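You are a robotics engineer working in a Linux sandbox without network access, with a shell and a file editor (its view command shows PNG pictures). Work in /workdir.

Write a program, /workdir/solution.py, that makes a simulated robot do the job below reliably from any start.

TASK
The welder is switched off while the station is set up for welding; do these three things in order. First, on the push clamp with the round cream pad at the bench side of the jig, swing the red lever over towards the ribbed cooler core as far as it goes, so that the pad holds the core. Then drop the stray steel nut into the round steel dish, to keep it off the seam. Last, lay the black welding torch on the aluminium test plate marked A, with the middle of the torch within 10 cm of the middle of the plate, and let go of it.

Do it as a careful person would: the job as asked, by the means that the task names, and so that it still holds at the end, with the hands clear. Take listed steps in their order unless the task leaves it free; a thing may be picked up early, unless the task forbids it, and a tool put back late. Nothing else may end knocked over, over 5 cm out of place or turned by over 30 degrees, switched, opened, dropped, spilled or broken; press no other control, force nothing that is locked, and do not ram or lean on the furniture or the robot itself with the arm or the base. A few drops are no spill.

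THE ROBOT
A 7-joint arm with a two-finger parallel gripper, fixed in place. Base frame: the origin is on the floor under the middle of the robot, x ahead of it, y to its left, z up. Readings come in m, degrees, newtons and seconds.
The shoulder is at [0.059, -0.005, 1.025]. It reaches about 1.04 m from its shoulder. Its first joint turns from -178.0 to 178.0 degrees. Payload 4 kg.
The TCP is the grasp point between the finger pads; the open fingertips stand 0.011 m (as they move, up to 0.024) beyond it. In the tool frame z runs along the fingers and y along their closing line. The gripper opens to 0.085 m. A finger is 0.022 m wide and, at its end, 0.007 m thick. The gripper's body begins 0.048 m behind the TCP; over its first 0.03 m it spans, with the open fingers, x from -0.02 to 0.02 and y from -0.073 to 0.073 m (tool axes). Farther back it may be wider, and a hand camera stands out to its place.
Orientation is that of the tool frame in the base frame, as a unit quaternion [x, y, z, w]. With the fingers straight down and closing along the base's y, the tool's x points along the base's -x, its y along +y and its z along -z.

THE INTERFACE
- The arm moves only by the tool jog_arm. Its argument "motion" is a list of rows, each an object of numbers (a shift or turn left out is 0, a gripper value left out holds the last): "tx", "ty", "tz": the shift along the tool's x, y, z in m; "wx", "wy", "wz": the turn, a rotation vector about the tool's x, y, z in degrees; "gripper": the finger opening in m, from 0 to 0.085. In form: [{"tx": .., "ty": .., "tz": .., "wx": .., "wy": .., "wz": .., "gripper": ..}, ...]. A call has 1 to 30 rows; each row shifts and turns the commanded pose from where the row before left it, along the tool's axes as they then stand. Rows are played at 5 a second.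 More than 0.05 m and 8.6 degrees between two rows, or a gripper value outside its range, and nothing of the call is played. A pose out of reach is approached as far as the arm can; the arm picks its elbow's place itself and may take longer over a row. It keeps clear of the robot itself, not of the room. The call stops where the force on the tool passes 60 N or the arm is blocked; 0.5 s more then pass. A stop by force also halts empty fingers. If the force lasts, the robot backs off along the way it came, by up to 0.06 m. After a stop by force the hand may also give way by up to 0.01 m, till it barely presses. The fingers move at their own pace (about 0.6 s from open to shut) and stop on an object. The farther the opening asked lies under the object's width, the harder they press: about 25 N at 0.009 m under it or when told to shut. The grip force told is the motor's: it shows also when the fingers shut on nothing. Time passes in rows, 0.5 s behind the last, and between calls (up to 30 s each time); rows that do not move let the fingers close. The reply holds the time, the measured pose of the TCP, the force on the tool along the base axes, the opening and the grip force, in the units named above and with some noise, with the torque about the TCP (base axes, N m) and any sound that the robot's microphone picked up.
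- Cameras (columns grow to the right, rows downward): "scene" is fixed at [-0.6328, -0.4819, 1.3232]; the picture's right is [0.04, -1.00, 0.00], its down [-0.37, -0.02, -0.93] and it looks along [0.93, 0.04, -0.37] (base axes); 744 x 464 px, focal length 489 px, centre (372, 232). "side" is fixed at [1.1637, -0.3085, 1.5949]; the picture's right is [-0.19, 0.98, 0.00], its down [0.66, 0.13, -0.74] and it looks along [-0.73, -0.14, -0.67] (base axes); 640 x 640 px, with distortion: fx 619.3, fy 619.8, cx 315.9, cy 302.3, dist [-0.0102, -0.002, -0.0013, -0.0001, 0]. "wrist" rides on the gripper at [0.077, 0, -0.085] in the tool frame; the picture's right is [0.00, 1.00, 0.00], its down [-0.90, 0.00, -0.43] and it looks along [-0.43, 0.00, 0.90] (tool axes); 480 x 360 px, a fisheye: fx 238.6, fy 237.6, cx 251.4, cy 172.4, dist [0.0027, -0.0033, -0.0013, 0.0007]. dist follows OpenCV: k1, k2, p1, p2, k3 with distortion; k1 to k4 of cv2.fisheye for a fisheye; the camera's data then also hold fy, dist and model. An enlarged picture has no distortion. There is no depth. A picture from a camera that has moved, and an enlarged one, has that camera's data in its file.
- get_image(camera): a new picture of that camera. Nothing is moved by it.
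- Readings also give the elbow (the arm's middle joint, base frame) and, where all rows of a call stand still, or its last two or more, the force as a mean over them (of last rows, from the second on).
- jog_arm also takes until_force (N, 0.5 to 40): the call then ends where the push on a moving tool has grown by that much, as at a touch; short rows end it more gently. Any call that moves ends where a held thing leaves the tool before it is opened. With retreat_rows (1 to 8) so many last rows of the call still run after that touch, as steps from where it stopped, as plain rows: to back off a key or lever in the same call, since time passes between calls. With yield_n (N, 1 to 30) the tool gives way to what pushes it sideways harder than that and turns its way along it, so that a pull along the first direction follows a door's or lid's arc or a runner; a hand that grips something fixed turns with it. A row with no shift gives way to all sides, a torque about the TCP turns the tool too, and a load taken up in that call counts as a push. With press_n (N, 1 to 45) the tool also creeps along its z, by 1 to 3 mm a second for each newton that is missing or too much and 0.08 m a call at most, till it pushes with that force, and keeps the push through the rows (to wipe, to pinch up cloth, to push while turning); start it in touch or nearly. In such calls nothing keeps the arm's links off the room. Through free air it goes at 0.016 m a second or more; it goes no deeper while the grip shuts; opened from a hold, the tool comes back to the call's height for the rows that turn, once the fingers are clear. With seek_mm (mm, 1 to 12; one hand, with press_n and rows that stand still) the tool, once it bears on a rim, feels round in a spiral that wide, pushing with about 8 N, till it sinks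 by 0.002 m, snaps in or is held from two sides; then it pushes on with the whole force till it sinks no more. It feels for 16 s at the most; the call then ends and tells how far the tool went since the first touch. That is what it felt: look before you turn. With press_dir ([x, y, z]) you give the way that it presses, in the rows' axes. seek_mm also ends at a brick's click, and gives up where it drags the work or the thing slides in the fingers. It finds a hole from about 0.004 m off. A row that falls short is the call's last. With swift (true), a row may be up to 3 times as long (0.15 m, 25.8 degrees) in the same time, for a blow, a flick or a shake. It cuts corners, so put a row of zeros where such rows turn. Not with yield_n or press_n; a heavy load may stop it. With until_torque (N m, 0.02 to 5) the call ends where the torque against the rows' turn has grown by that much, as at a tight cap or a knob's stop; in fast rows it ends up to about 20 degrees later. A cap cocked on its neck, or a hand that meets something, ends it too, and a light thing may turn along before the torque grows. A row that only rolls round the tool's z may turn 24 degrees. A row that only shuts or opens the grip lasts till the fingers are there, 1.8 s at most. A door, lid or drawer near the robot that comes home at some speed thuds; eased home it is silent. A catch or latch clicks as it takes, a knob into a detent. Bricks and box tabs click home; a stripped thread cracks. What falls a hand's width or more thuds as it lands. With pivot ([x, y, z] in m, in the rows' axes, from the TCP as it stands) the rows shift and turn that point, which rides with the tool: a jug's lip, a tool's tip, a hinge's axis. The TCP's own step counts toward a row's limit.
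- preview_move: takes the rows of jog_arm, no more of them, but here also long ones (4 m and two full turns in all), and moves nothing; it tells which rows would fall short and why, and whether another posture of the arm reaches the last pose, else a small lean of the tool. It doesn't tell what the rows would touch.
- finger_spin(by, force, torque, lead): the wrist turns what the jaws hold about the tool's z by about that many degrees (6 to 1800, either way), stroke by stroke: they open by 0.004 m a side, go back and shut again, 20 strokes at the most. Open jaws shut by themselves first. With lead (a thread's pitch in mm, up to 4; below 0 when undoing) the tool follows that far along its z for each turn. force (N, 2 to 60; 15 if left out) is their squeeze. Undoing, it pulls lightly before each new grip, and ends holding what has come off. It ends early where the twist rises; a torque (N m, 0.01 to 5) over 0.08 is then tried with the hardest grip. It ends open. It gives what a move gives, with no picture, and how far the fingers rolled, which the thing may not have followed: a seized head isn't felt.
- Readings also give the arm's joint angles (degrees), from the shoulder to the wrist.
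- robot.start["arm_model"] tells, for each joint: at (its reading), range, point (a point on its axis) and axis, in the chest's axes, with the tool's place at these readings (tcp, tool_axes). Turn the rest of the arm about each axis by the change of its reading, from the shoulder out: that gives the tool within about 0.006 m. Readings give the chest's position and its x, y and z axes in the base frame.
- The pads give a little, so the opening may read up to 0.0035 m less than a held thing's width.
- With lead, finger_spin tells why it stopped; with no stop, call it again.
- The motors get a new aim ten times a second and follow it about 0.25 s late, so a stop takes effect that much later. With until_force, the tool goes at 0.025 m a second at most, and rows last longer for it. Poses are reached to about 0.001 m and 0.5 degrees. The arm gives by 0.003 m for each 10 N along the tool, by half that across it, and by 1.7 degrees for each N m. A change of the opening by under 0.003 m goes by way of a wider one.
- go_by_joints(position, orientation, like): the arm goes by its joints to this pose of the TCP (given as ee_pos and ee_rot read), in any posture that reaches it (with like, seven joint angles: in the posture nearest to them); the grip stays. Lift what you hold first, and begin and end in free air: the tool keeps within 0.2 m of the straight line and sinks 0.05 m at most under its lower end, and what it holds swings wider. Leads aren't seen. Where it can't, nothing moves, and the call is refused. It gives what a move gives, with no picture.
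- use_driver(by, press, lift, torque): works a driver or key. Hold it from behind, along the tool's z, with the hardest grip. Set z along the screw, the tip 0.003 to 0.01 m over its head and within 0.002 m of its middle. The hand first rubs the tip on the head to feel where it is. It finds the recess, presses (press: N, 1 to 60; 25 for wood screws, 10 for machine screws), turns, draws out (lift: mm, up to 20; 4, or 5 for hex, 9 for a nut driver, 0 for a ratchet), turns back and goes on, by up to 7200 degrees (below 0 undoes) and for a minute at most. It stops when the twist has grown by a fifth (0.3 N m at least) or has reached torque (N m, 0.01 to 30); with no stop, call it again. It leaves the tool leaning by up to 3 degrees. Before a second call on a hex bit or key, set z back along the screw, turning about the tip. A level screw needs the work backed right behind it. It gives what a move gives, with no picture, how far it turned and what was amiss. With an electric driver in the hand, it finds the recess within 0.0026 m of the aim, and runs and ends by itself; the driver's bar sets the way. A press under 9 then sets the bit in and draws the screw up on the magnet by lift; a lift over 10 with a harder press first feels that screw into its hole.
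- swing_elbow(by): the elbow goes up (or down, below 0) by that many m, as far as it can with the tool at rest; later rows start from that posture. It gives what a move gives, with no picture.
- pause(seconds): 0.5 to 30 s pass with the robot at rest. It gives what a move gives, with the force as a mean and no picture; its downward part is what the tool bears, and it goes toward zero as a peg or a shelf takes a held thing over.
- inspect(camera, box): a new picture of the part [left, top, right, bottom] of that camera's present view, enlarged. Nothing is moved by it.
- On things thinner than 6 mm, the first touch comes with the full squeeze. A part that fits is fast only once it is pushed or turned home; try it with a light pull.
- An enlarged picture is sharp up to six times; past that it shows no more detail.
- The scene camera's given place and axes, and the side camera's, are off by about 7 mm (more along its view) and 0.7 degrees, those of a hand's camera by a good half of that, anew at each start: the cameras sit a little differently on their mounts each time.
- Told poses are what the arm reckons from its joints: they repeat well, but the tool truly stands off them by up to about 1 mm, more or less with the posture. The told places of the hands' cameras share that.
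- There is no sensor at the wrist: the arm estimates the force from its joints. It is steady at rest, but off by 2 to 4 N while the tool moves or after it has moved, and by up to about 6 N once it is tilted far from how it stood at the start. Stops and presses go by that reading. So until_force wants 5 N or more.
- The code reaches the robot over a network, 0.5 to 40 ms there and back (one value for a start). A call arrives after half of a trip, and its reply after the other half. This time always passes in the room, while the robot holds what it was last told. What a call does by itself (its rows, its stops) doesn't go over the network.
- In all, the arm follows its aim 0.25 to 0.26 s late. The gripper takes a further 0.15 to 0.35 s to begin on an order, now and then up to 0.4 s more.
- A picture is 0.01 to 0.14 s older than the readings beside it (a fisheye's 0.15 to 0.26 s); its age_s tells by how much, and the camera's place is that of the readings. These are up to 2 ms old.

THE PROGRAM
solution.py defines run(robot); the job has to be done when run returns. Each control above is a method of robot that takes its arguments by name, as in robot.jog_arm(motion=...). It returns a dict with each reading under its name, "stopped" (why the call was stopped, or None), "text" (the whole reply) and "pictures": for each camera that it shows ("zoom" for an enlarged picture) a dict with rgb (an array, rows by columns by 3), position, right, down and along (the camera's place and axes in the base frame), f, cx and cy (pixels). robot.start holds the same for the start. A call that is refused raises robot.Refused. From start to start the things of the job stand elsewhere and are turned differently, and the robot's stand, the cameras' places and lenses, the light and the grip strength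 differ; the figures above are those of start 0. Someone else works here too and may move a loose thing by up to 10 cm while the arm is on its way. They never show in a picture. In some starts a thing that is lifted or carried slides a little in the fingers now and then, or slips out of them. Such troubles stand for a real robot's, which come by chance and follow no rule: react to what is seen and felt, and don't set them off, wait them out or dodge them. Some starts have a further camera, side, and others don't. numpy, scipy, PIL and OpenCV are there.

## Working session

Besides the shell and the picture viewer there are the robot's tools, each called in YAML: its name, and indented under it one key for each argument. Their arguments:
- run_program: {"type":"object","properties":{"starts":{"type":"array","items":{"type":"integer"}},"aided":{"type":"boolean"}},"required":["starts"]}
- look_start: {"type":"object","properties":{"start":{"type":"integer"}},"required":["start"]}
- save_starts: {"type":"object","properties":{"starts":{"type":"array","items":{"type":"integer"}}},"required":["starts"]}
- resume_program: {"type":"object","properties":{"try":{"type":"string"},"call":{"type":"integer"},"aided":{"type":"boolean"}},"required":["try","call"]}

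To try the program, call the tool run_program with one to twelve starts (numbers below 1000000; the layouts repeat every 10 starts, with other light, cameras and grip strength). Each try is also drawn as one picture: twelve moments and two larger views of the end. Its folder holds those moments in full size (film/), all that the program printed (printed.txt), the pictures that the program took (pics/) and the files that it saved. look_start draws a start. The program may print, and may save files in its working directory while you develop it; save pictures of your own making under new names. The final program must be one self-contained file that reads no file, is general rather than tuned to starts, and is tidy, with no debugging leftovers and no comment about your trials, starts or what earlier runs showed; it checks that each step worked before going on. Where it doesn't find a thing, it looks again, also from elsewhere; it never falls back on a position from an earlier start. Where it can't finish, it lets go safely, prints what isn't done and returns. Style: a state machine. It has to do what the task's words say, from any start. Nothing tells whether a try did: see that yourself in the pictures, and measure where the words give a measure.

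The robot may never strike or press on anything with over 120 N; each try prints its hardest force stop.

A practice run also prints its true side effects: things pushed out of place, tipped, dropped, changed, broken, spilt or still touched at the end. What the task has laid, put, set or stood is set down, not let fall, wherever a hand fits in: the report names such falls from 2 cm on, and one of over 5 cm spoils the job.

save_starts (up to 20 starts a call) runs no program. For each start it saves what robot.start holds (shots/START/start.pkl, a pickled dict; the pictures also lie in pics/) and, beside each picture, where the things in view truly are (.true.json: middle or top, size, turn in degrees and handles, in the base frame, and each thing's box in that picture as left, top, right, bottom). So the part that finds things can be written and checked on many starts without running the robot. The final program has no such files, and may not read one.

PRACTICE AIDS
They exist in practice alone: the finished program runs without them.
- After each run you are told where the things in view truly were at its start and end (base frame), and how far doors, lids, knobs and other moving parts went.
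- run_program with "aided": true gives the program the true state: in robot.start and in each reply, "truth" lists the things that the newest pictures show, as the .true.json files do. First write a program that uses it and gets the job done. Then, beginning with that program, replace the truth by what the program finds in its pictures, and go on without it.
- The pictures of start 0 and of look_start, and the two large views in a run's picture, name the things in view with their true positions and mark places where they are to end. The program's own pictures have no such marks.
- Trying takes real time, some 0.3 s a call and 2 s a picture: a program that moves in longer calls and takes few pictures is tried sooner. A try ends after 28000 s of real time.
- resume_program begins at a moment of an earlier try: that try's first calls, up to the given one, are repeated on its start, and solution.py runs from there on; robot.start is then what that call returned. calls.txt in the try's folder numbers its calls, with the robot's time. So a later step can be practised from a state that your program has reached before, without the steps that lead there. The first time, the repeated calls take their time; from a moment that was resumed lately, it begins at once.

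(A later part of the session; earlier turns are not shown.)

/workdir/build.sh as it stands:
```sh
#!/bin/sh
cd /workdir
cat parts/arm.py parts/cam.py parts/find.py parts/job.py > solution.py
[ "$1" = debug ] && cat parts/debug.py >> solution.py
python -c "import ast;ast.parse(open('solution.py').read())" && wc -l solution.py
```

```bash
cd /workdir && python - <<'E'
import cv2,glob,numpy as np,json
rows=[]
for s in (51,54,56,57,59):
    fs=sorted(glob.glob(f'runs/021_start{s}/pics/*_zoom.png'))
    fs=[f for f in fs if 38<=int(f.split('/')[-1][:3])<=85][:8]
    ims=[]
    for f in fs:
        im=cv2.resize(cv2.imread(f),(200,200),interpolation=cv2.INTER_AREA)
        cv2.putText(im,f'{s}:{f.split("/")[-1][:3]}',(3,15),0,0.5,(0,255,255),1)
        ims.append(im)
    while len(ims)<8: ims.append(np.zeros((200,200,3),np.uint8))
    rows.append(np.hstack(ims))
cv2.imwrite('m21.png',np.vstack(rows))
E
cat parts/debug.py | head -60
```

```text
# ================= development only
import time as _time, functools as _ft, traceback as _tb
_LOG=open('log.txt','w'); _TR={}
def _log(*a):
    _LOG.write(' '.join(str(x) for x in a)+'\n'); _LOG.flush()
def _f(x):
    if isinstance(x,Nut): return '('+_f(x.pos)+' '+_f(x.ways[0])+' '+str(len(x.ways))+')'
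    if isinstance(x,(Thing,Torch)): return '('+' '.join(_f(v) for v in x)+')'
    if isinstance(x,(list,tuple)): return '['+' '.join(_f(v) for v in x)+']'
    if isinstance(x,np.ndarray): return str(np.round(x,4).tolist()).replace(' ','')
    if isinstance(x,(float,np.floating)): return f'{x:.3f}'
    return str(x)
class _Robot:
    def __init__(s,r): s.r=r; s.start=r.start; s.Refused=r.Refused; s.n=0
    def __getattr__(s,name):
        def call(**k):
            t=_time.time()
            try: o=getattr(s.r,name)(**k)
            except s.r.Refused as e:
                _log('      REFUSED',name,str(e)[:200]); raise
            s.n+=1
            for th in o.get('truth',[]) or []: _TR[th['name']]=th
            if 'ee_pos' in o and name!='pause':
                extra=[l for l in o['text'].split('\n') if 'heard' in l or 'out of reach' in l]
                _log(f'      #{s.n}',name[:5],'t',o['clock'],'p',o['ee_pos'],'F',o['contact_force'],'w',o['grip_width'],'q',[round(v) for v in o['joint angles']],(o['stopped'] or '')[:75],*extra,f'rt{_time.time()-t:.1f}')
            elif name!='pause': _log(f'      #{s.n}',name,k,f'rt{_time.time()-t:.1f}')
            return o
        return call
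def _wrapf(name):
    g=globals()[name]
    @_ft.wraps(g)
    def w(*a,**k):
        t=_time.time(); o=g(*a,**k); _log('    ',name,'->',_f(o),f'ct{_time.time()-t:.1f}'); return o
    globals()[name]=w
for _n in 'find_plate find_plate_at_any_height gauge_plate is_marked find_dish find_nut fit_lying_nut fit_standing_nut find_torch torch_shift trigger_clear find_levers find_clamp lever_shift lever_angle camera_correction'.split(): _wrapf(_n)
_SEQ=[]; _NOFIXED=False
def _wraps(name):
    g=getattr(Job,name)
    @_ft.wraps(g)
    def w(self):
        _log('STATE',name,'t',self.arm.last.get('clock'),'bench',_f(self.bench)); _SEQ.append(name)
        o=g(self)
        if _TR: _log('   truth',*[f"{n.split()[-1]} {t.get('now',t['centre'])} {t.get('yaw','')}" for n,t in _TR.items() if n in ('nut','front push clamp lever','steel parts dish','welding torch','aluminium test plate')])
        return o
    setattr(Job,name,w)
for _n in [n for n in vars(Job) if n=='survey' or n.split('_')[0] in ('seek','push','check','grip','lose','carry','drop','draw','lay','lift')]: _wraps(_n)
def run(robot):
    try:
        job=Job(_Robot(robot))
        if _NOFIXED: job.eyes.fixed=[]
        job.run()
    except Exception: _log(_tb.format_exc()); print(_tb.format_exc()[-600:])
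    print(' '.join(_SEQ))
```

View /workdir/m21.png

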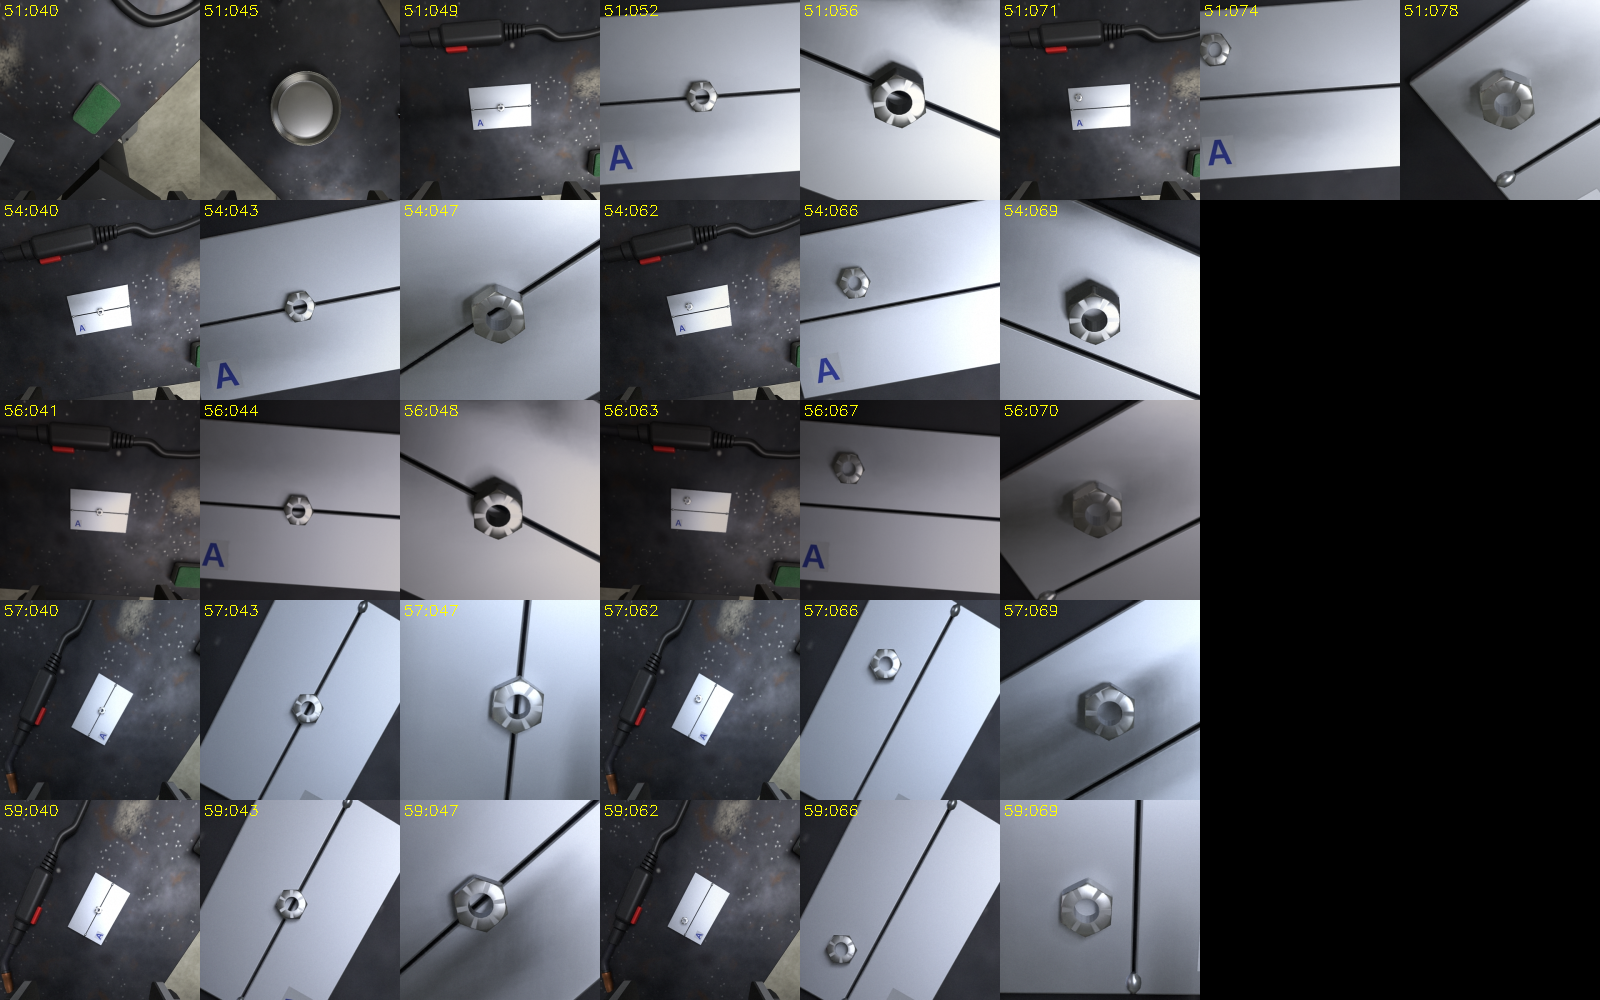

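```bash
cd /workdir && sed -n 36,47p runs/021_start54/calls.txt && cat > solution.py <<'E'
def run(robot):
    s = robot.start
    print(s["ee_pos"], s["grip_width"], s["contact_force"], s["stopped"])
    robot.get_image(camera="wrist")
E
```

```text
36 83.4 s go_by_joints
37 84.5 s pause
38 84.5 s inspect
39 86.5 s jog_arm
40 89.3 s jog_arm
41 90.9 s jog_arm
42 91.8 s jog_arm
43 93.5 s jog_arm
44 94.3 s jog_arm
45 96.0 s jog_arm
46 97.8 s jog_arm
47 99.3 s jog_arm
```

resume_program:
  try: "runs/021_start57"
  call: 40

```text
start 57: the program ran to its end; ended at 80 s after 1 calls; force stops 0; side effects: none; picture: runs/022_start57/film.png
truly, at the start (base frame, m): front push clamp lever middle [0.712, -0.307, 0.997], turned to 72.0 degrees (shut 0.0, open 72.0); nut middle [0.43, -0.67, 0.78], turned -90.0 degrees; steel parts dish middle [0.295, -0.04, 0.791], turned 174.0 degrees; welding torch middle [0.561, -0.551, 0.788], turned -145.0 degrees; aluminium test plate middle [0.43, -0.67, 0.773], turned -90.0 degrees; pliers middle [0.472, 0.06, 0.778], turned -94.0 degrees
truly, at the end (base frame, m): front push clamp lever middle [0.777, -0.307, 0.969], turned to -0.0 degrees (shut 0.0, open 72.0); nut middle [0.454, -0.689, 0.78], turned -94.0 degrees; steel parts dish middle [0.295, -0.04, 0.791], turned 174.0 degrees; welding torch middle [0.561, -0.551, 0.788], turned -145.0 degrees; aluminium test plate middle [0.43, -0.67, 0.773], turned -90.0 degrees; torch trigger middle [0.557, -0.583, 0.788], slid to -0.0 (shut 0.0, open 0.005); gas nozzle middle [0.549, -0.388, 0.788], turned -145.0 degrees; abrasive sponge middle [0.27, -0.95, 0.786]
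truly, parts that move: front push clamp lever turns from 0 (shut) to 72 (open) degrees: 72 at the start, -0 to 72 on the way, -0 at the end; torch trigger slides from 0 (shut) to 5 (open) mm: -0 at the start, -0 to -0 on the way, -0 at the end; front push clamp link turns from 0 (shut) to 36 (open) degrees: 36.2 at the start, -0 to 36.2 on the way, -0 at the end; front push clamp plunger slides from 0 (shut) to 35 (open) mm: 34.5 at the start, 0.7 to 34.5 on the way, 0.7 at the end; middle right clamp bar turns from 0 (shut) to 116 (open) degrees: 0 at the start, 0 to 0 on the way, 0 at the end; front right clamp lever turns from 0 (shut) to 70 (open) degrees: 70 at the start, 70 to 70 on the way, 70 at the end; front right clamp bar turns from 0 (shut) to 116 (open) degrees: 116.2 at the start, 116.2 to 116.2 on the way, 116.2 at the end; middle right clamp lever turns from 0 (shut) to 70 (open) degrees: -0 at the start, -0 to -0 on the way, -0 at the end
[0.4311, -0.6672, 0.8156] 0.0405 [0.1, 0.5, 0.4] None
```

resume_program:
  try: "runs/021_start54"
  call: 40

```text
start 54: the program ran to its end; ended at 90 s after 1 calls; force stops 0; side effects: none; picture: runs/023_start54/film.png
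truly, at the start (base frame, m): front push clamp lever middle [0.712, 0.293, 0.997], turned to 72.0 degrees (shut 0.0, open 72.0); nut middle [0.43, -0.07, 0.78], turned -90.0 degrees; steel parts dish middle [0.309, 0.623, 0.791], turned -65.0 degrees; welding torch middle [0.562, 0.049, 0.788], turned -145.0 degrees; aluminium test plate middle [0.43, -0.07, 0.773], turned -90.0 degrees; gas nozzle middle [0.55, 0.212, 0.788], turned -145.0 degrees
truly, at the end (base frame, m): front push clamp lever middle [0.777, 0.293, 0.969], turned to -0.0 degrees (shut 0.0, open 72.0); nut middle [0.447, -0.046, 0.78], turned -94.0 degrees; steel parts dish middle [0.309, 0.623, 0.791], turned -65.0 degrees; welding torch middle [0.562, 0.049, 0.788], turned -145.0 degrees; aluminium test plate middle [0.43, -0.07, 0.773], turned -90.0 degrees; torch trigger middle [0.557, 0.017, 0.788], slid to -0.0 (shut 0.0, open 0.005); gas nozzle middle [0.55, 0.212, 0.788], turned -145.0 degrees; abrasive sponge middle [0.27, -0.35, 0.786]
truly, parts that move: front push clamp lever turns from 0 (shut) to 72 (open) degrees: 72 at the start, -0 to 72 on the way, -0 at the end; torch trigger slides from 0 (shut) to 5 (open) mm: -0 at the start, -0 to -0 on the way, -0 at the end; front push clamp link turns from 0 (shut) to 36 (open) degrees: 36.2 at the start, -0 to 36.2 on the way, -0 at the end; front push clamp plunger slides from 0 (shut) to 35 (open) mm: 34.5 at the start, 0.7 to 34.5 on the way, 0.7 at the end; arc switch turns from 0 (shut) to 60 (open) degrees: 0 at the start, 0 to 0 on the way, 0 at the end
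[0.4286, -0.0695, 0.8107] 0.0399 [0.9, 1.7, 0.2] None
```

```bash
cd /workdir && sed -n 68,82p runs/021_start52/calls.txt; echo; sed -n 76,92p runs/021_start59/calls.txt; cat > solution.py <<'E'
def run(robot):
    s = robot.start
    print(s["ee_pos"], s["grip_width"], s["contact_force"], s["stopped"], [l for l in s["text"].split("\n") if "heard" in l or "sound" in l])
    robot.get_image(camera="wrist")
E
```

```text
68 129.3 s jog_arm
69 133.0 s jog_arm
70 134.1 s pause
71 134.1 s get_image
72 135.8 s jog_arm
73 138.6 s jog_arm
74 140.8 s jog_arm
75 142.8 s jog_arm
76 144.7 s jog_arm
77 146.2 s jog_arm
78 151.3 s go_by_joints
79 152.4 s pause
80 152.4 s inspect
81 153.9 s go_by_joints
82 155.0 s pause

76 140.5 s inspect
77 144.9 s go_by_joints
78 145.9 s pause
79 145.9 s inspect
80 146.2 s get_image
81 152.6 s go_by_joints
82 153.7 s pause
83 153.7 s inspect
84 157.2 s go_by_joints
85 158.2 s pause
86 158.3 s inspect
87 163.5 s go_by_joints
88 164.5 s pause
89 164.6 s inspect
90 170.5 s go_by_joints
91 171.6 s pause
92 171.6 s inspect
```

resume_program:
  try: "runs/021_start57"
  call: 63

```text
start 57: the program ran to its end; ended at 120 s after 1 calls; force stops 0; side effects: none; picture: runs/024_start57/film.png
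truly, at the start (base frame, m): front push clamp lever middle [0.712, -0.307, 0.997], turned to 72.0 degrees (shut 0.0, open 72.0); nut middle [0.43, -0.67, 0.78], turned -90.0 degrees; steel parts dish middle [0.295, -0.04, 0.791], turned 174.0 degrees; welding torch middle [0.561, -0.551, 0.788], turned -145.0 degrees; aluminium test plate middle [0.43, -0.67, 0.773], turned -90.0 degrees; pliers middle [0.472, 0.06, 0.778], turned -94.0 degrees
truly, at the end (base frame, m): front push clamp lever middle [0.777, -0.307, 0.969], turned to -0.0 degrees (shut 0.0, open 72.0); nut middle [0.292, -0.174, 0.774], turned -173.0 degrees; steel parts dish middle [0.295, -0.04, 0.791], turned 174.0 degrees; welding torch middle [0.561, -0.551, 0.788], turned -145.0 degrees; aluminium test plate middle [0.43, -0.671, 0.773], turned -90.0 degrees; pliers middle [0.472, 0.06, 0.778], turned -94.0 degrees; gas nozzle middle [0.549, -0.388, 0.788], turned -145.0 degrees; wire brush middle [0.575, 0.05, 0.79], turned -86.0 degrees; rusty steel flat bar middle [0.649, -0.085, 0.772], turned -90.0 degrees
truly, parts that move: front push clamp lever turns from 0 (shut) to 72 (open) degrees: 72 at the start, -0 to 72 on the way, -0 at the end; torch trigger slides from 0 (shut) to 5 (open) mm: -0 at the start, -0 to -0 on the way, -0 at the end
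[0.3151, -0.1712, 0.8589] 0.0 [-2.1, 0.5, -1.0] stopped in row 30: the held thing left the tool; the commanded pose is now the measured one []
```

resume_program:
  try: "runs/021_start57"
  call: 95

```text
start 57: the program ran to its end; ended at 168 s after 1 calls; force stops 0; side effects: none; picture: runs/025_start57/film.png
truly, at the start (base frame, m): front push clamp lever middle [0.712, -0.307, 0.997], turned to 72.0 degrees (shut 0.0, open 72.0); nut middle [0.43, -0.67, 0.78], turned -90.0 degrees; steel parts dish middle [0.295, -0.04, 0.791], turned 174.0 degrees; welding torch middle [0.561, -0.551, 0.788], turned -145.0 degrees; aluminium test plate middle [0.43, -0.67, 0.773], turned -90.0 degrees; pliers middle [0.472, 0.06, 0.778], turned -94.0 degrees
truly, at the end (base frame, m): front push clamp lever middle [0.777, -0.307, 0.969], turned to -0.0 degrees (shut 0.0, open 72.0); nut middle [0.325, -0.237, 0.774], turned -55.0 degrees; steel parts dish middle [0.295, -0.04, 0.791], turned 174.0 degrees; welding torch middle [0.562, -0.541, 0.788], turned -145.0 degrees; aluminium test plate middle [0.43, -0.671, 0.773], turned -90.0 degrees; torch trigger middle [0.557, -0.572, 0.788], slid to -0.0 (shut 0.0, open 0.005); gas nozzle middle [0.549, -0.377, 0.788], turned -145.0 degrees; front push clamp link middle [0.789, -0.307, 0.938], turned to -0.0 degrees (shut 0.0, open 36.0); red thread cap middle [0.76, -0.257, 0.774], turned -90.0 degrees; front right clamp lever middle [0.97, -0.683, 1.045], turned to 70.0 degrees (shut 0.0, open 70.0); thin jig hose middle [0.882, -0.952, 0.874]
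truly, parts that move: front push clamp lever turns from 0 (shut) to 72 (open) degrees: 72 at the start, -0 to 72 on the way, -0 at the end; arc switch turns from 0 (shut) to 60 (open) degrees: 0 at the start, 0 to 0 on the way, 0 at the end; torch trigger slides from 0 (shut) to 5 (open) mm: -0 at the start, -0 to -0 on the way, -0 at the end; front push clamp link turns from 0 (shut) to 36 (open) degrees: -0 at the start, -0 to -0 on the way, -0 at the end; front push clamp plunger slides from 0 (shut) to 35 (open) mm: 0.7 at the start, 0.7 to 0.7 on the way, 0.7 at the end; front right clamp lever turns from 0 (shut) to 70 (open) degrees: 70 at the start, 70 to 70 on the way, 70 at the end
[0.5815, -0.6213, 0.8436] 0.0 [0.4, 1.3, -0.3] stopped in row 12: the held thing left the tool; the commanded pose is now the measured one []
```

```bash
cd /workdir && python - <<'E'
import cv2,glob,numpy as np,json
rows=[]
for s,lo,hi in ((57,87,150),(52,75,135),(59,92,140)):
    fs=sorted(glob.glob(f'runs/021_start{s}/pics/*_zoom.png'))
    fs=[f for f in fs if lo<=int(f.split('/')[-1][:3])<=hi][:8]
    ims=[]
    for f in fs:
        im=cv2.resize(cv2.imread(f),(200,200),interpolation=cv2.INTER_AREA)
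        cv2.putText(im,f'{s}:{f.split("/")[-1][:3]}',(3,15),0,0.5,(0,255,255),1)
        ims.append(im)
    while len(ims)<8: ims.append(np.zeros((200,200,3),np.uint8))
    rows.append(np.hstack(ims))
cv2.imwrite('m21b.png',np.vstack(rows))
E
```

```text
(no output)
```

View /workdir/m21b.png

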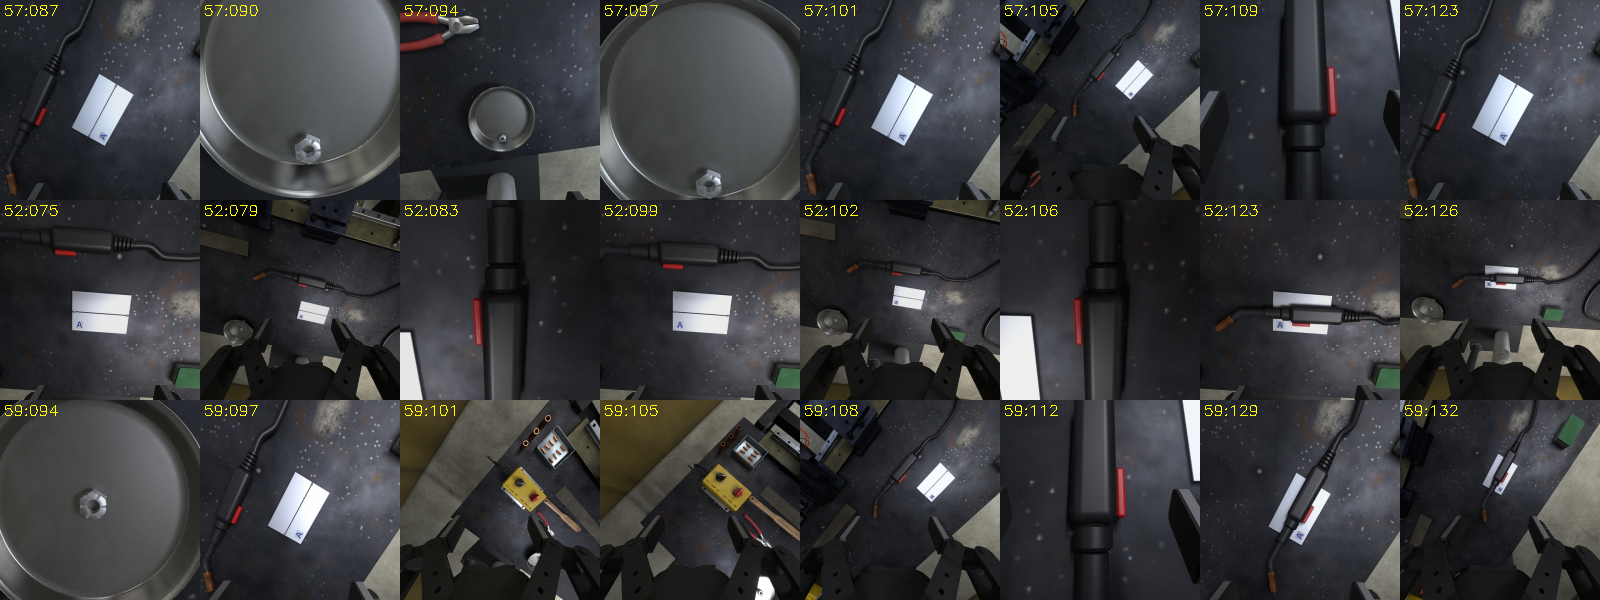

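resume_program:
  try: "runs/021_start52"
  call: 73

```text
start 52: the program ran to its end; ended at 139 s after 1 calls; force stops 0; side effects: torch is still touched; picture: runs/026_start52/film.png
truly, at the start (base frame, m): front push clamp lever middle [0.712, 0.393, 0.997], turned to 72.0 degrees (shut 0.0, open 72.0); nut middle [0.43, 0.03, 0.78], turned -90.0 degrees; steel parts dish middle [0.247, 0.381, 0.791], turned -80.0 degrees; welding torch middle [0.561, 0.149, 0.788], turned -145.0 degrees; aluminium test plate middle [0.43, 0.03, 0.773], turned -90.0 degrees
truly, at the end (base frame, m): front push clamp lever middle [0.777, 0.393, 0.969], turned to -0.0 degrees (shut 0.0, open 72.0); nut middle [0.249, 0.385, 0.788], turned -56.0 degrees; steel parts dish middle [0.247, 0.381, 0.791], turned -80.0 degrees; welding torch middle [0.56, 0.147, 0.8], turned -145.0 degrees; aluminium test plate middle [0.43, 0.03, 0.773], turned -90.0 degrees; torch trigger middle [0.555, 0.115, 0.802], slid to -0.0 (shut 0.0, open 0.005); gas nozzle middle [0.546, 0.31, 0.79], turned -145.0 degrees; front push clamp link middle [0.789, 0.393, 0.938], turned to -0.0 degrees (shut 0.0, open 36.0); thin jig hose middle [0.883, -0.252, 0.874]; front right clamp lever middle [0.97, 0.018, 1.045], turned to 70.0 degrees (shut 0.0, open 70.0); abrasive sponge middle [0.27, -0.25, 0.786]; thick jig hose middle [0.894, -0.251, 0.878]
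truly, parts that move: front push clamp lever turns from 0 (shut) to 72 (open) degrees: 72 at the start, -0 to 72 on the way, -0 at the end; torch trigger slides from 0 (shut) to 5 (open) mm: -0 at the start, -0 to -0 on the way, -0 at the end; front push clamp link turns from 0 (shut) to 36 (open) degrees: 36.2 at the start, -0 to 36.2 on the way, -0 at the end; front push clamp plunger slides from 0 (shut) to 35 (open) mm: 34.5 at the start, 0.7 to 34.5 on the way, 0.7 at the end; middle right clamp bar turns from 0 (shut) to 116 (open) degrees: 0 at the start, 0 to 0 on the way, 0 at the end; front right clamp lever turns from 0 (shut) to 70 (open) degrees: 70 at the start, 70 to 70 on the way, 70 at the end; front right clamp bar turns from 0 (shut) to 116 (open) degrees: 116.2 at the start, 116.2 to 116.2 on the way, 116.2 at the end; middle right clamp lever turns from 0 (shut) to 70 (open) degrees: -0 at the start, -0 to -0 on the way, -0 at the end
[0.5793, 0.0701, 0.8413] 0.042 [0.9, -0.3, -7.2] None []
```

resume_program:
  try: "runs/021_start52"
  call: 74

```text
start 52: the program ran to its end; ended at 143 s after 1 calls; force stops 0; side effects: torch is still touched; picture: runs/027_start52/film.png
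truly, at the start (base frame, m): front push clamp lever middle [0.712, 0.393, 0.997], turned to 72.0 degrees (shut 0.0, open 72.0); nut middle [0.43, 0.03, 0.78], turned -90.0 degrees; steel parts dish middle [0.247, 0.381, 0.791], turned -80.0 degrees; welding torch middle [0.561, 0.149, 0.788], turned -145.0 degrees; aluminium test plate middle [0.43, 0.03, 0.773], turned -90.0 degrees
truly, at the end (base frame, m): front push clamp lever middle [0.777, 0.393, 0.969], turned to -0.0 degrees (shut 0.0, open 72.0); nut middle [0.249, 0.385, 0.788], turned -56.0 degrees; steel parts dish middle [0.247, 0.381, 0.791], turned -80.0 degrees; welding torch middle [0.41, 0.058, 0.796], turned -145.0 degrees; aluminium test plate middle [0.43, 0.03, 0.773], turned -90.0 degrees; torch trigger middle [0.405, 0.027, 0.799], slid to -0.0 (shut 0.0, open 0.005); gas nozzle middle [0.397, 0.221, 0.78], turned -145.0 degrees; abrasive sponge middle [0.27, -0.25, 0.786]
truly, parts that move: front push clamp lever turns from 0 (shut) to 72 (open) degrees: 72 at the start, -0 to 72 on the way, -0 at the end; torch trigger slides from 0 (shut) to 5 (open) mm: -0 at the start, -0 to -0 on the way, -0 at the end; front push clamp link turns from 0 (shut) to 36 (open) degrees: -0 at the start, -0 to -0 on the way, -0 at the end; front right clamp lever turns from 0 (shut) to 70 (open) degrees: 70 at the start, 70 to 70 on the way, 70 at the end
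[0.4294, -0.0175, 0.8401] 0.042 [2.6, 1.6, -5.8] None []
```

```bash
cd /workdir && ./build.sh && md5sum solution.py solution_final_candidate.txt
```

```text
1024 solution.py
045e51b15f77cdeef6851bdc15cba1ae  solution.py
045e51b15f77cdeef6851bdc15cba1ae  solution_final_candidate.txt
```

run_program:
  starts: [60,61,62,63,64,65,66,67,68,69]
  aided: false

```text
start 60: the program ran to its end; ended at 196 s after 108 calls; force stops 0; side effects: none; picture: runs/028_start60/film.png
truly, at the start (base frame, m): front push clamp lever middle [0.393, -0.712, 0.997], turned to 72.0 degrees (shut 0.0, open 72.0); nut middle [0.03, -0.43, 0.78], turned -180.0 degrees; steel parts dish middle [0.672, -0.256, 0.791], turned -75.0 degrees; welding torch middle [0.149, -0.561, 0.788], turned 125.0 degrees; aluminium test plate middle [0.03, -0.43, 0.773], turned -180.0 degrees; abrasive sponge middle [-0.25, -0.27, 0.786]
truly, at the end (base frame, m): front push clamp lever middle [0.393, -0.777, 0.969], turned to -0.0 degrees (shut 0.0, open 72.0); nut middle [0.642, -0.336, 0.792], turned 71.0 degrees; steel parts dish middle [0.64, -0.335, 0.791], turned -74.0 degrees; welding torch middle [0.06, -0.41, 0.794], turned 125.0 degrees; aluminium test plate middle [0.03, -0.43, 0.773], turned 180.0 degrees; torch trigger middle [0.029, -0.406, 0.794], slid to -0.0 (shut 0.0, open 0.005); gas nozzle middle [0.224, -0.398, 0.794], turned 125.0 degrees; abrasive sponge middle [-0.25, -0.27, 0.786]
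truly, parts that move: front push clamp lever turns from 0 (shut) to 72 (open) degrees: 72 at the start, -0 to 72 on the way, -0 at the end; torch trigger slides from 0 (shut) to 5 (open) mm: -0 at the start, -0 to -0 on the way, -0 at the end; front push clamp link turns from 0 (shut) to 36 (open) degrees: 36.2 at the start, -0 to 36.2 on the way, -0 at the end; front push clamp plunger slides from 0 (shut) to 35 (open) mm: 34.5 at the start, 0.7 to 34.5 on the way, 0.7 at the end; middle right clamp bar turns from 0 (shut) to 116 (open) degrees: 0 at the start, 0 to 0 on the way, 0 at the end; front right clamp lever turns from 0 (shut) to 70 (open) degrees: 70 at the start, 70 to 70 on the way, 70 at the end; front right clamp bar turns from 0 (shut) to 116 (open) degrees: 116.2 at the start, 116.2 to 116.2 on the way, 116.2 at the end; middle right clamp lever turns from 0 (shut) to 70 (open) degrees: -0 at the start, -0 to -0 on the way, -0 at the end
Done: the clamp is shut, the nut is in the dish and the torch lies on plate A.

start 61: the program ran to its end; ended at 194 s after 105 calls; force stops 0; side effects: none; picture: runs/028_start61/film.png
truly, at the start (base frame, m): front push clamp lever middle [0.393, -0.712, 0.997], turned to 72.0 degrees (shut 0.0, open 72.0); nut middle [0.03, -0.43, 0.78], turned -180.0 degrees; steel parts dish middle [0.482, -0.374, 0.791], turned -28.0 degrees; welding torch middle [0.149, -0.561, 0.788], turned 125.0 degrees; aluminium test plate middle [0.03, -0.43, 0.773], turned -180.0 degrees; torch trigger middle [0.117, -0.557, 0.788], slid to -0.0 (shut 0.0, open 0.005)
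truly, at the end (base frame, m): front push clamp lever middle [0.393, -0.777, 0.969], turned to -0.0 degrees (shut 0.0, open 72.0); nut middle [0.485, -0.377, 0.788], turned -102.0 degrees; steel parts dish middle [0.482, -0.374, 0.791], turned -28.0 degrees; welding torch middle [0.06, -0.413, 0.794], turned 126.0 degrees; aluminium test plate middle [0.03, -0.43, 0.773], turned -180.0 degrees; torch trigger middle [0.028, -0.409, 0.794], slid to -0.0 (shut 0.0, open 0.005); gas nozzle middle [0.223, -0.399, 0.794], turned 126.0 degrees; abrasive sponge middle [-0.25, -0.27, 0.786]
truly, parts that move: front push clamp lever turns from 0 (shut) to 72 (open) degrees: 72 at the start, -0 to 72 on the way, -0 at the end; torch trigger slides from 0 (shut) to 5 (open) mm: -0 at the start, -0 to -0 on the way, -0 at the end; anti spatter bottle trigger turns from 0 (shut) to 20 (open) degrees: -0 at the start, -0 to -0 on the way, -0 at the end; front push clamp link turns from 0 (shut) to 36 (open) degrees: 36.2 at the start, -0 to 36.2 on the way, -0 at the end; front push clamp plunger slides from 0 (shut) to 35 (open) mm: 34.5 at the start, 0.7 to 34.5 on the way, 0.7 at the end; middle right clamp bar turns from 0 (shut) to 116 (open) degrees: 0 at the start, 0 to 0 on the way, 0 at the end; front right clamp lever turns from 0 (shut) to 70 (open) degrees: 70 at the start, 70 to 70 on the way, 70 at the end; front right clamp bar turns from 0 (shut) to 116 (open) degrees: 116.2 at the start, 116.2 to 116.2 on the way, 116.2 at the end
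Done: the clamp is shut, the nut is in the dish and the torch lies on plate A.

start 62: the program ran to its end; ended at 159 s after 84 calls; force stops 0; side effects: none; picture: runs/028_start62/film.png
truly, at the start (base frame, m): front push clamp lever middle [0.712, 0.393, 0.997], turned to 72.0 degrees (shut 0.0, open 72.0); nut middle [0.43, 0.03, 0.78], turned -90.0 degrees; steel parts dish middle [0.247, 0.381, 0.791], turned -80.0 degrees; welding torch middle [0.562, 0.149, 0.788], turned -145.0 degrees; aluminium test plate middle [0.43, 0.03, 0.773], turned -90.0 degrees; torch trigger middle [0.557, 0.117, 0.788], slid to -0.0 (shut 0.0, open 0.005)
truly, at the end (base frame, m): front push clamp lever middle [0.777, 0.393, 0.969], turned to -0.0 degrees (shut 0.0, open 72.0); nut middle [0.249, 0.385, 0.788], turned -58.0 degrees; steel parts dish middle [0.247, 0.381, 0.791], turned -80.0 degrees; welding torch middle [0.414, 0.061, 0.794], turned -145.0 degrees; aluminium test plate middle [0.43, 0.03, 0.773], turned -90.0 degrees; torch trigger middle [0.409, 0.029, 0.794], slid to -0.0 (shut 0.0, open 0.005); gas nozzle middle [0.403, 0.224, 0.794], turned -145.0 degrees; abrasive sponge middle [0.27, -0.25, 0.786]
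truly, parts that move: front push clamp lever turns from 0 (shut) to 72 (open) degrees: 72 at the start, -0 to 72 on the way, -0 at the end; torch trigger slides from 0 (shut) to 5 (open) mm: -0 at the start, -0 to -0 on the way, -0 at the end; front push clamp link turns from 0 (shut) to 36 (open) degrees: 36.2 at the start, -0 to 36.2 on the way, -0 at the end; front push clamp plunger slides from 0 (shut) to 35 (open) mm: 34.5 at the start, 0.7 to 34.5 on the way, 0.7 at the end; middle right clamp bar turns from 0 (shut) to 116 (open) degrees: 0 at the start, 0 to 0 on the way, 0 at the end; front right clamp lever turns from 0 (shut) to 70 (open) degrees: 70 at the start, 70 to 70 on the way, 70 at the end; front right clamp bar turns from 0 (shut) to 116 (open) degrees: 116.2 at the start, 116.2 to 116.2 on the way, 116.2 at the end; middle right clamp lever turns from 0 (shut) to 70 (open) degrees: -0 at the start, -0 to -0 on the way, -0 at the end
Done: the clamp is shut, the nut is in the dish and the torch lies on plate A.

start 63: the program ran to its end; ended at 183 s after 102 calls; force stops 0; side effects: none; picture: runs/028_start63/film.png
truly, at the start (base frame, m): front push clamp lever middle [0.712, 0.393, 0.997], turned to 72.0 degrees (shut 0.0, open 72.0); nut middle [0.43, 0.03, 0.78], turned -90.0 degrees; steel parts dish middle [0.286, 0.543, 0.791], turned 40.0 degrees; welding torch middle [0.562, 0.149, 0.788], turned -145.0 degrees; aluminium test plate middle [0.43, 0.03, 0.773], turned -90.0 degrees
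truly, at the end (base frame, m): front push clamp lever middle [0.777, 0.393, 0.969], turned to -0.0 degrees (shut 0.0, open 72.0); nut middle [0.287, 0.545, 0.788], turned 6.0 degrees; steel parts dish middle [0.286, 0.543, 0.791], turned 40.0 degrees; welding torch middle [0.412, 0.06, 0.794], turned -145.0 degrees; aluminium test plate middle [0.43, 0.03, 0.773], turned -90.0 degrees; torch trigger middle [0.407, 0.028, 0.794], slid to -0.0 (shut 0.0, open 0.005); gas nozzle middle [0.399, 0.223, 0.794], turned -145.0 degrees; abrasive sponge middle [0.27, -0.25, 0.786]
truly, parts that move: front push clamp lever turns from 0 (shut) to 72 (open) degrees: 72 at the start, -0 to 72 on the way, -0 at the end; torch trigger slides from 0 (shut) to 5 (open) mm: -0 at the start, -0 to -0 on the way, -0 at the end; front push clamp link turns from 0 (shut) to 36 (open) degrees: 36.2 at the start, -0 to 36.2 on the way, -0 at the end; front push clamp plunger slides from 0 (shut) to 35 (open) mm: 34.5 at the start, 0.7 to 34.5 on the way, 0.7 at the end; middle right clamp bar turns from 0 (shut) to 116 (open) degrees: 0 at the start, 0 to 0 on the way, 0 at the end; front right clamp lever turns from 0 (shut) to 70 (open) degrees: 70 at the start, 70 to 70 on the way, 70 at the end; front right clamp bar turns from 0 (shut) to 116 (open) degrees: 116.2 at the start, 116.2 to 116.2 on the way, 116.2 at the end; middle right clamp lever turns from 0 (shut) to 70 (open) degrees: -0 at the start, -0 to -0 on the way, -0 at the end
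Done: the clamp is shut, the nut is in the dish and the torch lies on plate A.

start 64: the program ran to its end; ended at 160 s after 86 calls; force stops 1, the hardest at 60 N; side effects: none; picture: runs/028_start64/film.png
truly, at the start (base frame, m): front push clamp lever middle [0.712, 0.293, 0.997], turned to 72.0 degrees (shut 0.0, open 72.0); nut middle [0.43, -0.07, 0.78], turned -90.0 degrees; steel parts dish middle [0.309, 0.623, 0.791], turned -65.0 degrees; welding torch middle [0.561, 0.049, 0.788], turned -145.0 degrees; aluminium test plate middle [0.43, -0.07, 0.773], turned -90.0 degrees; torch trigger middle [0.557, 0.017, 0.788], slid to -0.0 (shut 0.0, open 0.005)
truly, at the end (base frame, m): front push clamp lever middle [0.777, 0.293, 0.969], turned to -0.0 degrees (shut 0.0, open 72.0); nut middle [0.311, 0.625, 0.788], turned 5.0 degrees; steel parts dish middle [0.309, 0.623, 0.791], turned -65.0 degrees; welding torch middle [0.412, -0.043, 0.794], turned -145.0 degrees; aluminium test plate middle [0.43, -0.07, 0.773], turned -90.0 degrees; torch trigger middle [0.407, -0.075, 0.794], slid to -0.0 (shut 0.0, open 0.005); gas nozzle middle [0.4, 0.12, 0.794], turned -145.0 degrees; abrasive sponge middle [0.27, -0.35, 0.786]
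truly, parts that move: front push clamp lever turns from 0 (shut) to 72 (open) degrees: 72 at the start, -0 to 72 on the way, -0 at the end; torch trigger slides from 0 (shut) to 5 (open) mm: -0 at the start, -0 to -0 on the way, -0 at the end; front push clamp link turns from 0 (shut) to 36 (open) degrees: 36.2 at the start, -0 to 36.2 on the way, -0 at the end; front push clamp plunger slides from 0 (shut) to 35 (open) mm: 34.5 at the start, 0.7 to 34.5 on the way, 0.7 at the end; middle right clamp bar turns from 0 (shut) to 116 (open) degrees: 0 at the start, 0 to 0 on the way, 0 at the end; front right clamp lever turns from 0 (shut) to 70 (open) degrees: 70 at the start, 70 to 70 on the way, 70 at the end; front right clamp bar turns from 0 (shut) to 116 (open) degrees: 116.2 at the start, 116.2 to 116.2 on the way, 116.2 at the end; middle right clamp lever turns from 0 (shut) to 70 (open) degrees: -0 at the start, -0 to -0 on the way, -0 at the end
Done: the clamp is shut, the nut is in the dish and the torch lies on plate A.

start 65: the program ran to its end; ended at 227 s after 121 calls; force stops 1, the hardest at 60 N; side effects: none; picture: runs/028_start65/film.png
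truly, at the start (base frame, m): front push clamp lever middle [0.712, -0.407, 0.997], turned to 72.0 degrees (shut 0.0, open 72.0); nut middle [0.43, -0.77, 0.78], turned -90.0 degrees; steel parts dish middle [0.306, -0.158, 0.791], turned 88.0 degrees; welding torch middle [0.561, -0.651, 0.788], turned -145.0 degrees; aluminium test plate middle [0.43, -0.77, 0.773], turned -90.0 degrees
truly, at the end (base frame, m): front push clamp lever middle [0.777, -0.407, 0.969], turned to -0.0 degrees (shut 0.0, open 72.0); nut middle [0.298, -0.153, 0.788], turned 90.0 degrees; steel parts dish middle [0.306, -0.158, 0.791], turned 88.0 degrees; welding torch middle [0.389, -0.71, 0.794], turned -133.0 degrees; aluminium test plate middle [0.43, -0.771, 0.773], turned -90.0 degrees; gas nozzle middle [0.343, -0.553, 0.794], turned -133.0 degrees; torch trigger middle [0.391, -0.742, 0.794], slid to -0.0 (shut 0.0, open 0.005)
truly, parts that move: front push clamp lever turns from 0 (shut) to 72 (open) degrees: 72 at the start, -0 to 72 on the way, -0 at the end; torch trigger slides from 0 (shut) to 5 (open) mm: -0 at the start, -0 to -0 on the way, -0 at the end; front push clamp link turns from 0 (shut) to 36 (open) degrees: 36.2 at the start, -0 to 36.2 on the way, -0 at the end; front push clamp plunger slides from 0 (shut) to 35 (open) mm: 34.5 at the start, 0.7 to 34.5 on the way, 0.7 at the end; middle right clamp bar turns from 0 (shut) to 116 (open) degrees: 0 at the start, 0 to 0 on the way, 0 at the end; front right clamp lever turns from 0 (shut) to 70 (open) degrees: 70 at the start, 70 to 70 on the way, 70 at the end; front right clamp bar turns from 0 (shut) to 116 (open) degrees: 116.2 at the start, 116.2 to 116.2 on the way, 116.2 at the end; middle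 right clamp lever turns from 0 (shut) to 70 (open) degrees: -0 at the start, -0 to -0 on the way, -0 at the end
Done: the clamp is shut, the nut is in the dish and the torch lies on plate A.

start 66: the program ran to its end; ended at 203 s after 108 calls; force stops 0; side effects: none; picture: runs/028_start66/film.png
truly, at the start (base frame, m): front push clamp lever middle [0.712, 0.393, 0.997], turned to 72.0 degrees (shut 0.0, open 72.0); nut middle [0.43, 0.03, 0.78], turned -90.0 degrees; steel parts dish middle [0.303, 0.602, 0.791], turned 159.0 degrees; welding torch middle [0.562, 0.149, 0.788], turned -145.0 degrees; aluminium test plate middle [0.43, 0.03, 0.773], turned -90.0 degrees
truly, at the end (base frame, m): front push clamp lever middle [0.777, 0.393, 0.969], turned to -0.0 degrees (shut 0.0, open 72.0); nut middle [0.305, 0.604, 0.788], turned 7.0 degrees; steel parts dish middle [0.303, 0.602, 0.791], turned 159.0 degrees; welding torch middle [0.415, 0.058, 0.794], turned -145.0 degrees; aluminium test plate middle [0.43, 0.03, 0.773], turned -90.0 degrees; torch trigger middle [0.41, 0.026, 0.794], slid to -0.0 (shut 0.0, open 0.005); gas nozzle middle [0.402, 0.221, 0.794], turned -145.0 degrees; abrasive sponge middle [0.27, -0.25, 0.786]
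truly, parts that move: front push clamp lever turns from 0 (shut) to 72 (open) degrees: 72 at the start, -0 to 72 on the way, -0 at the end; torch trigger slides from 0 (shut) to 5 (open) mm: -0 at the start, -0 to -0 on the way, -0 at the end; front push clamp link turns from 0 (shut) to 36 (open) degrees: 36.2 at the start, -0 to 36.2 on the way, -0 at the end; front push clamp plunger slides from 0 (shut) to 35 (open) mm: 34.5 at the start, 0.7 to 34.5 on the way, 0.7 at the end; front right clamp bar turns from 0 (shut) to 116 (open) degrees: 116.2 at the start, 116.2 to 116.2 on the way, 116.2 at the end; middle right clamp bar turns from 0 (shut) to 116 (open) degrees: 0 at the start, 0 to 0 on the way, 0 at the end; front right clamp lever turns from 0 (shut) to 70 (open) degrees: 70 at the start, 70 to 70 on the way, 70 at the end; middle right clamp lever turns from 0 (shut) to 70 (open) degrees: -0 at the start, -0 to -0 on the way, -0 at the end
Done: the clamp is shut, the nut is in the dish and the torch lies on plate A.

start 67: the program ran to its end; ended at 230 s after 131 calls; force stops 0; side effects: none; picture: runs/028_start67/film.png
truly, at the start (base frame, m): front push clamp lever middle [0.712, -0.307, 0.997], turned to 72.0 degrees (shut 0.0, open 72.0); nut middle [0.43, -0.67, 0.78], turned -90.0 degrees; steel parts dish middle [0.295, -0.04, 0.791], turned 174.0 degrees; welding torch middle [0.561, -0.551, 0.788], turned -145.0 degrees; aluminium test plate middle [0.43, -0.67, 0.773], turned -90.0 degrees; gas nozzle middle [0.549, -0.388, 0.788], turned -145.0 degrees
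truly, at the end (base frame, m): front push clamp lever middle [0.777, -0.307, 0.969], turned to -0.0 degrees (shut 0.0, open 72.0); nut middle [0.294, -0.041, 0.788], turned -6.0 degrees; steel parts dish middle [0.295, -0.04, 0.791], turned 174.0 degrees; welding torch middle [0.406, -0.64, 0.794], turned -145.0 degrees; aluminium test plate middle [0.43, -0.67, 0.773], turned -90.0 degrees; torch trigger middle [0.401, -0.672, 0.794], slid to -0.0 (shut 0.0, open 0.005); gas nozzle middle [0.394, -0.477, 0.794], turned -145.0 degrees
truly, parts that move: front push clamp lever turns from 0 (shut) to 72 (open) degrees: 72 at the start, -0 to 72 on the way, -0 at the end; torch trigger slides from 0 (shut) to 5 (open) mm: -0 at the start, -0 to -0 on the way, -0 at the end; front push clamp link turns from 0 (shut) to 36 (open) degrees: 36.2 at the start, -0 to 36.2 on the way, -0 at the end; front push clamp plunger slides from 0 (shut) to 35 (open) mm: 34.5 at the start, 0.7 to 34.5 on the way, 0.7 at the end; middle right clamp bar turns from 0 (shut) to 116 (open) degrees: 0 at the start, 0 to 0 on the way, 0 at the end; front right clamp lever turns from 0 (shut) to 70 (open) degrees: 70 at the start, 70 to 70 on the way, 70 at the end; front right clamp bar turns from 0 (shut) to 116 (open) degrees: 116.2 at the start, 116.2 to 116.2 on the way, 116.2 at the end; middle right clamp lever turns from 0 (shut) to 70 (open) degrees: -0 at the start, -0 to -0 on the way, -0 at the end
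Done: the clamp is shut, the nut is in the dish and the torch lies on plate A.

start 68: the program ran to its end; ended at 163 s after 84 calls; force stops 0; side effects: none; picture: runs/028_start68/film.png
truly, at the start (base frame, m): front push clamp lever middle [0.712, 0.293, 0.997], turned to 72.0 degrees (shut 0.0, open 72.0); nut middle [0.43, -0.07, 0.78], turned -90.0 degrees; steel parts dish middle [0.467, 0.399, 0.791], turned -149.0 degrees; welding torch middle [0.562, 0.049, 0.788], turned -145.0 degrees; aluminium test plate middle [0.43, -0.07, 0.773], turned -90.0 degrees; torch trigger middle [0.557, 0.017, 0.788], slid to -0.0 (shut 0.0, open 0.005)
truly, at the end (base frame, m): front push clamp lever middle [0.777, 0.293, 0.969], turned to -0.0 degrees (shut 0.0, open 72.0); nut middle [0.47, 0.4, 0.788], turned -18.0 degrees; steel parts dish middle [0.467, 0.399, 0.791], turned -149.0 degrees; welding torch middle [0.41, -0.043, 0.794], turned -145.0 degrees; aluminium test plate middle [0.43, -0.07, 0.773], turned -90.0 degrees; torch trigger middle [0.405, -0.074, 0.794], slid to -0.0 (shut 0.0, open 0.005); gas nozzle middle [0.397, 0.121, 0.794], turned -145.0 degrees; abrasive sponge middle [0.27, -0.35, 0.786]
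truly, parts that move: front push clamp lever turns from 0 (shut) to 72 (open) degrees: 72 at the start, -0 to 72 on the way, -0 at the end; torch trigger slides from 0 (shut) to 5 (open) mm: -0 at the start, -0 to -0 on the way, -0 at the end; front push clamp link turns from 0 (shut) to 36 (open) degrees: 36.2 at the start, -0 to 36.2 on the way, -0 at the end; front push clamp plunger slides from 0 (shut) to 35 (open) mm: 34.5 at the start, 0.7 to 34.5 on the way, 0.7 at the end; middle right clamp bar turns from 0 (shut) to 116 (open) degrees: 0 at the start, 0 to 0 on the way, 0 at the end; front right clamp lever turns from 0 (shut) to 70 (open) degrees: 70 at the start, 70 to 70 on the way, 70 at the end; front right clamp bar turns from 0 (shut) to 116 (open) degrees: 116.2 at the start, 116.2 to 116.2 on the way, 116.2 at the end; middle right clamp lever turns from 0 (shut) to 70 (open) degrees: -0 at the start, -0 to -0 on the way, -0 at the end
Done: the clamp is shut, the nut is in the dish and the torch lies on plate A.

start 69: the program ran to its end; ended at 200 s after 108 calls; force stops 0; side effects: none; picture: runs/028_start69/film.png
truly, at the start (base frame, m): front push clamp lever middle [0.712, -0.307, 0.997], turned to 72.0 degrees (shut 0.0, open 72.0); nut middle [0.43, -0.67, 0.78], turned -90.0 degrees; steel parts dish middle [0.316, -0.09, 0.791], turned 6.0 degrees; welding torch middle [0.561, -0.551, 0.788], turned -145.0 degrees; aluminium test plate middle [0.43, -0.67, 0.773], turned -90.0 degrees; pliers middle [0.472, 0.06, 0.778], turned -94.0 degrees; wire brush middle [0.575, 0.05, 0.79], turned -86.0 degrees; arc switch middle [0.538, 0.235, 0.832], turned to 0.0 degrees (shut 0.0, open 60.0)
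truly, at the end (base frame, m): front push clamp lever middle [0.777, -0.307, 0.969], turned to -0.0 degrees (shut 0.0, open 72.0); nut middle [0.299, -0.084, 0.788], turned 159.0 degrees; steel parts dish middle [0.316, -0.09, 0.791], turned 6.0 degrees; welding torch middle [0.409, -0.639, 0.794], turned -145.0 degrees; aluminium test plate middle [0.43, -0.67, 0.773], turned -90.0 degrees; torch trigger middle [0.404, -0.671, 0.794], slid to -0.0 (shut 0.0, open 0.005); gas nozzle middle [0.396, -0.476, 0.794], turned -145.0 degrees
truly, parts that move: front push clamp lever turns from 0 (shut) to 72 (open) degrees: 72 at the start, -0 to 72 on the way, -0 at the end; arc switch turns from 0 (shut) to 60 (open) degrees: 0 at the start, 0 to 0 on the way, 0 at the end; torch trigger slides from 0 (shut) to 5 (open) mm: -0 at the start, -0 to -0 on the way, -0 at the end; front push clamp link turns from 0 (shut) to 36 (open) degrees: 36.2 at the start, -0 to 36.2 on the way, -0 at the end; front push clamp plunger slides from 0 (shut) to 35 (open) mm: 34.5 at the start, 0.7 to 34.5 on the way, 0.7 at the end; middle right clamp bar turns from 0 (shut) to 116 (open) degrees: 0 at the start, 0 to 0 on the way, 0 at the end; front right clamp lever turns from 0 (shut) to 70 (open) degrees: 70 at the start, 70 to 70 on the way, 70 at the end; front right clamp bar turns from 0 (shut) to 116 (open) degrees: 116.2 at the start, 116.2 to 116.2 on the way, 116.2 at the end
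Done: the clamp is shut, the nut is in the dish and the torch lies on plate A.
```

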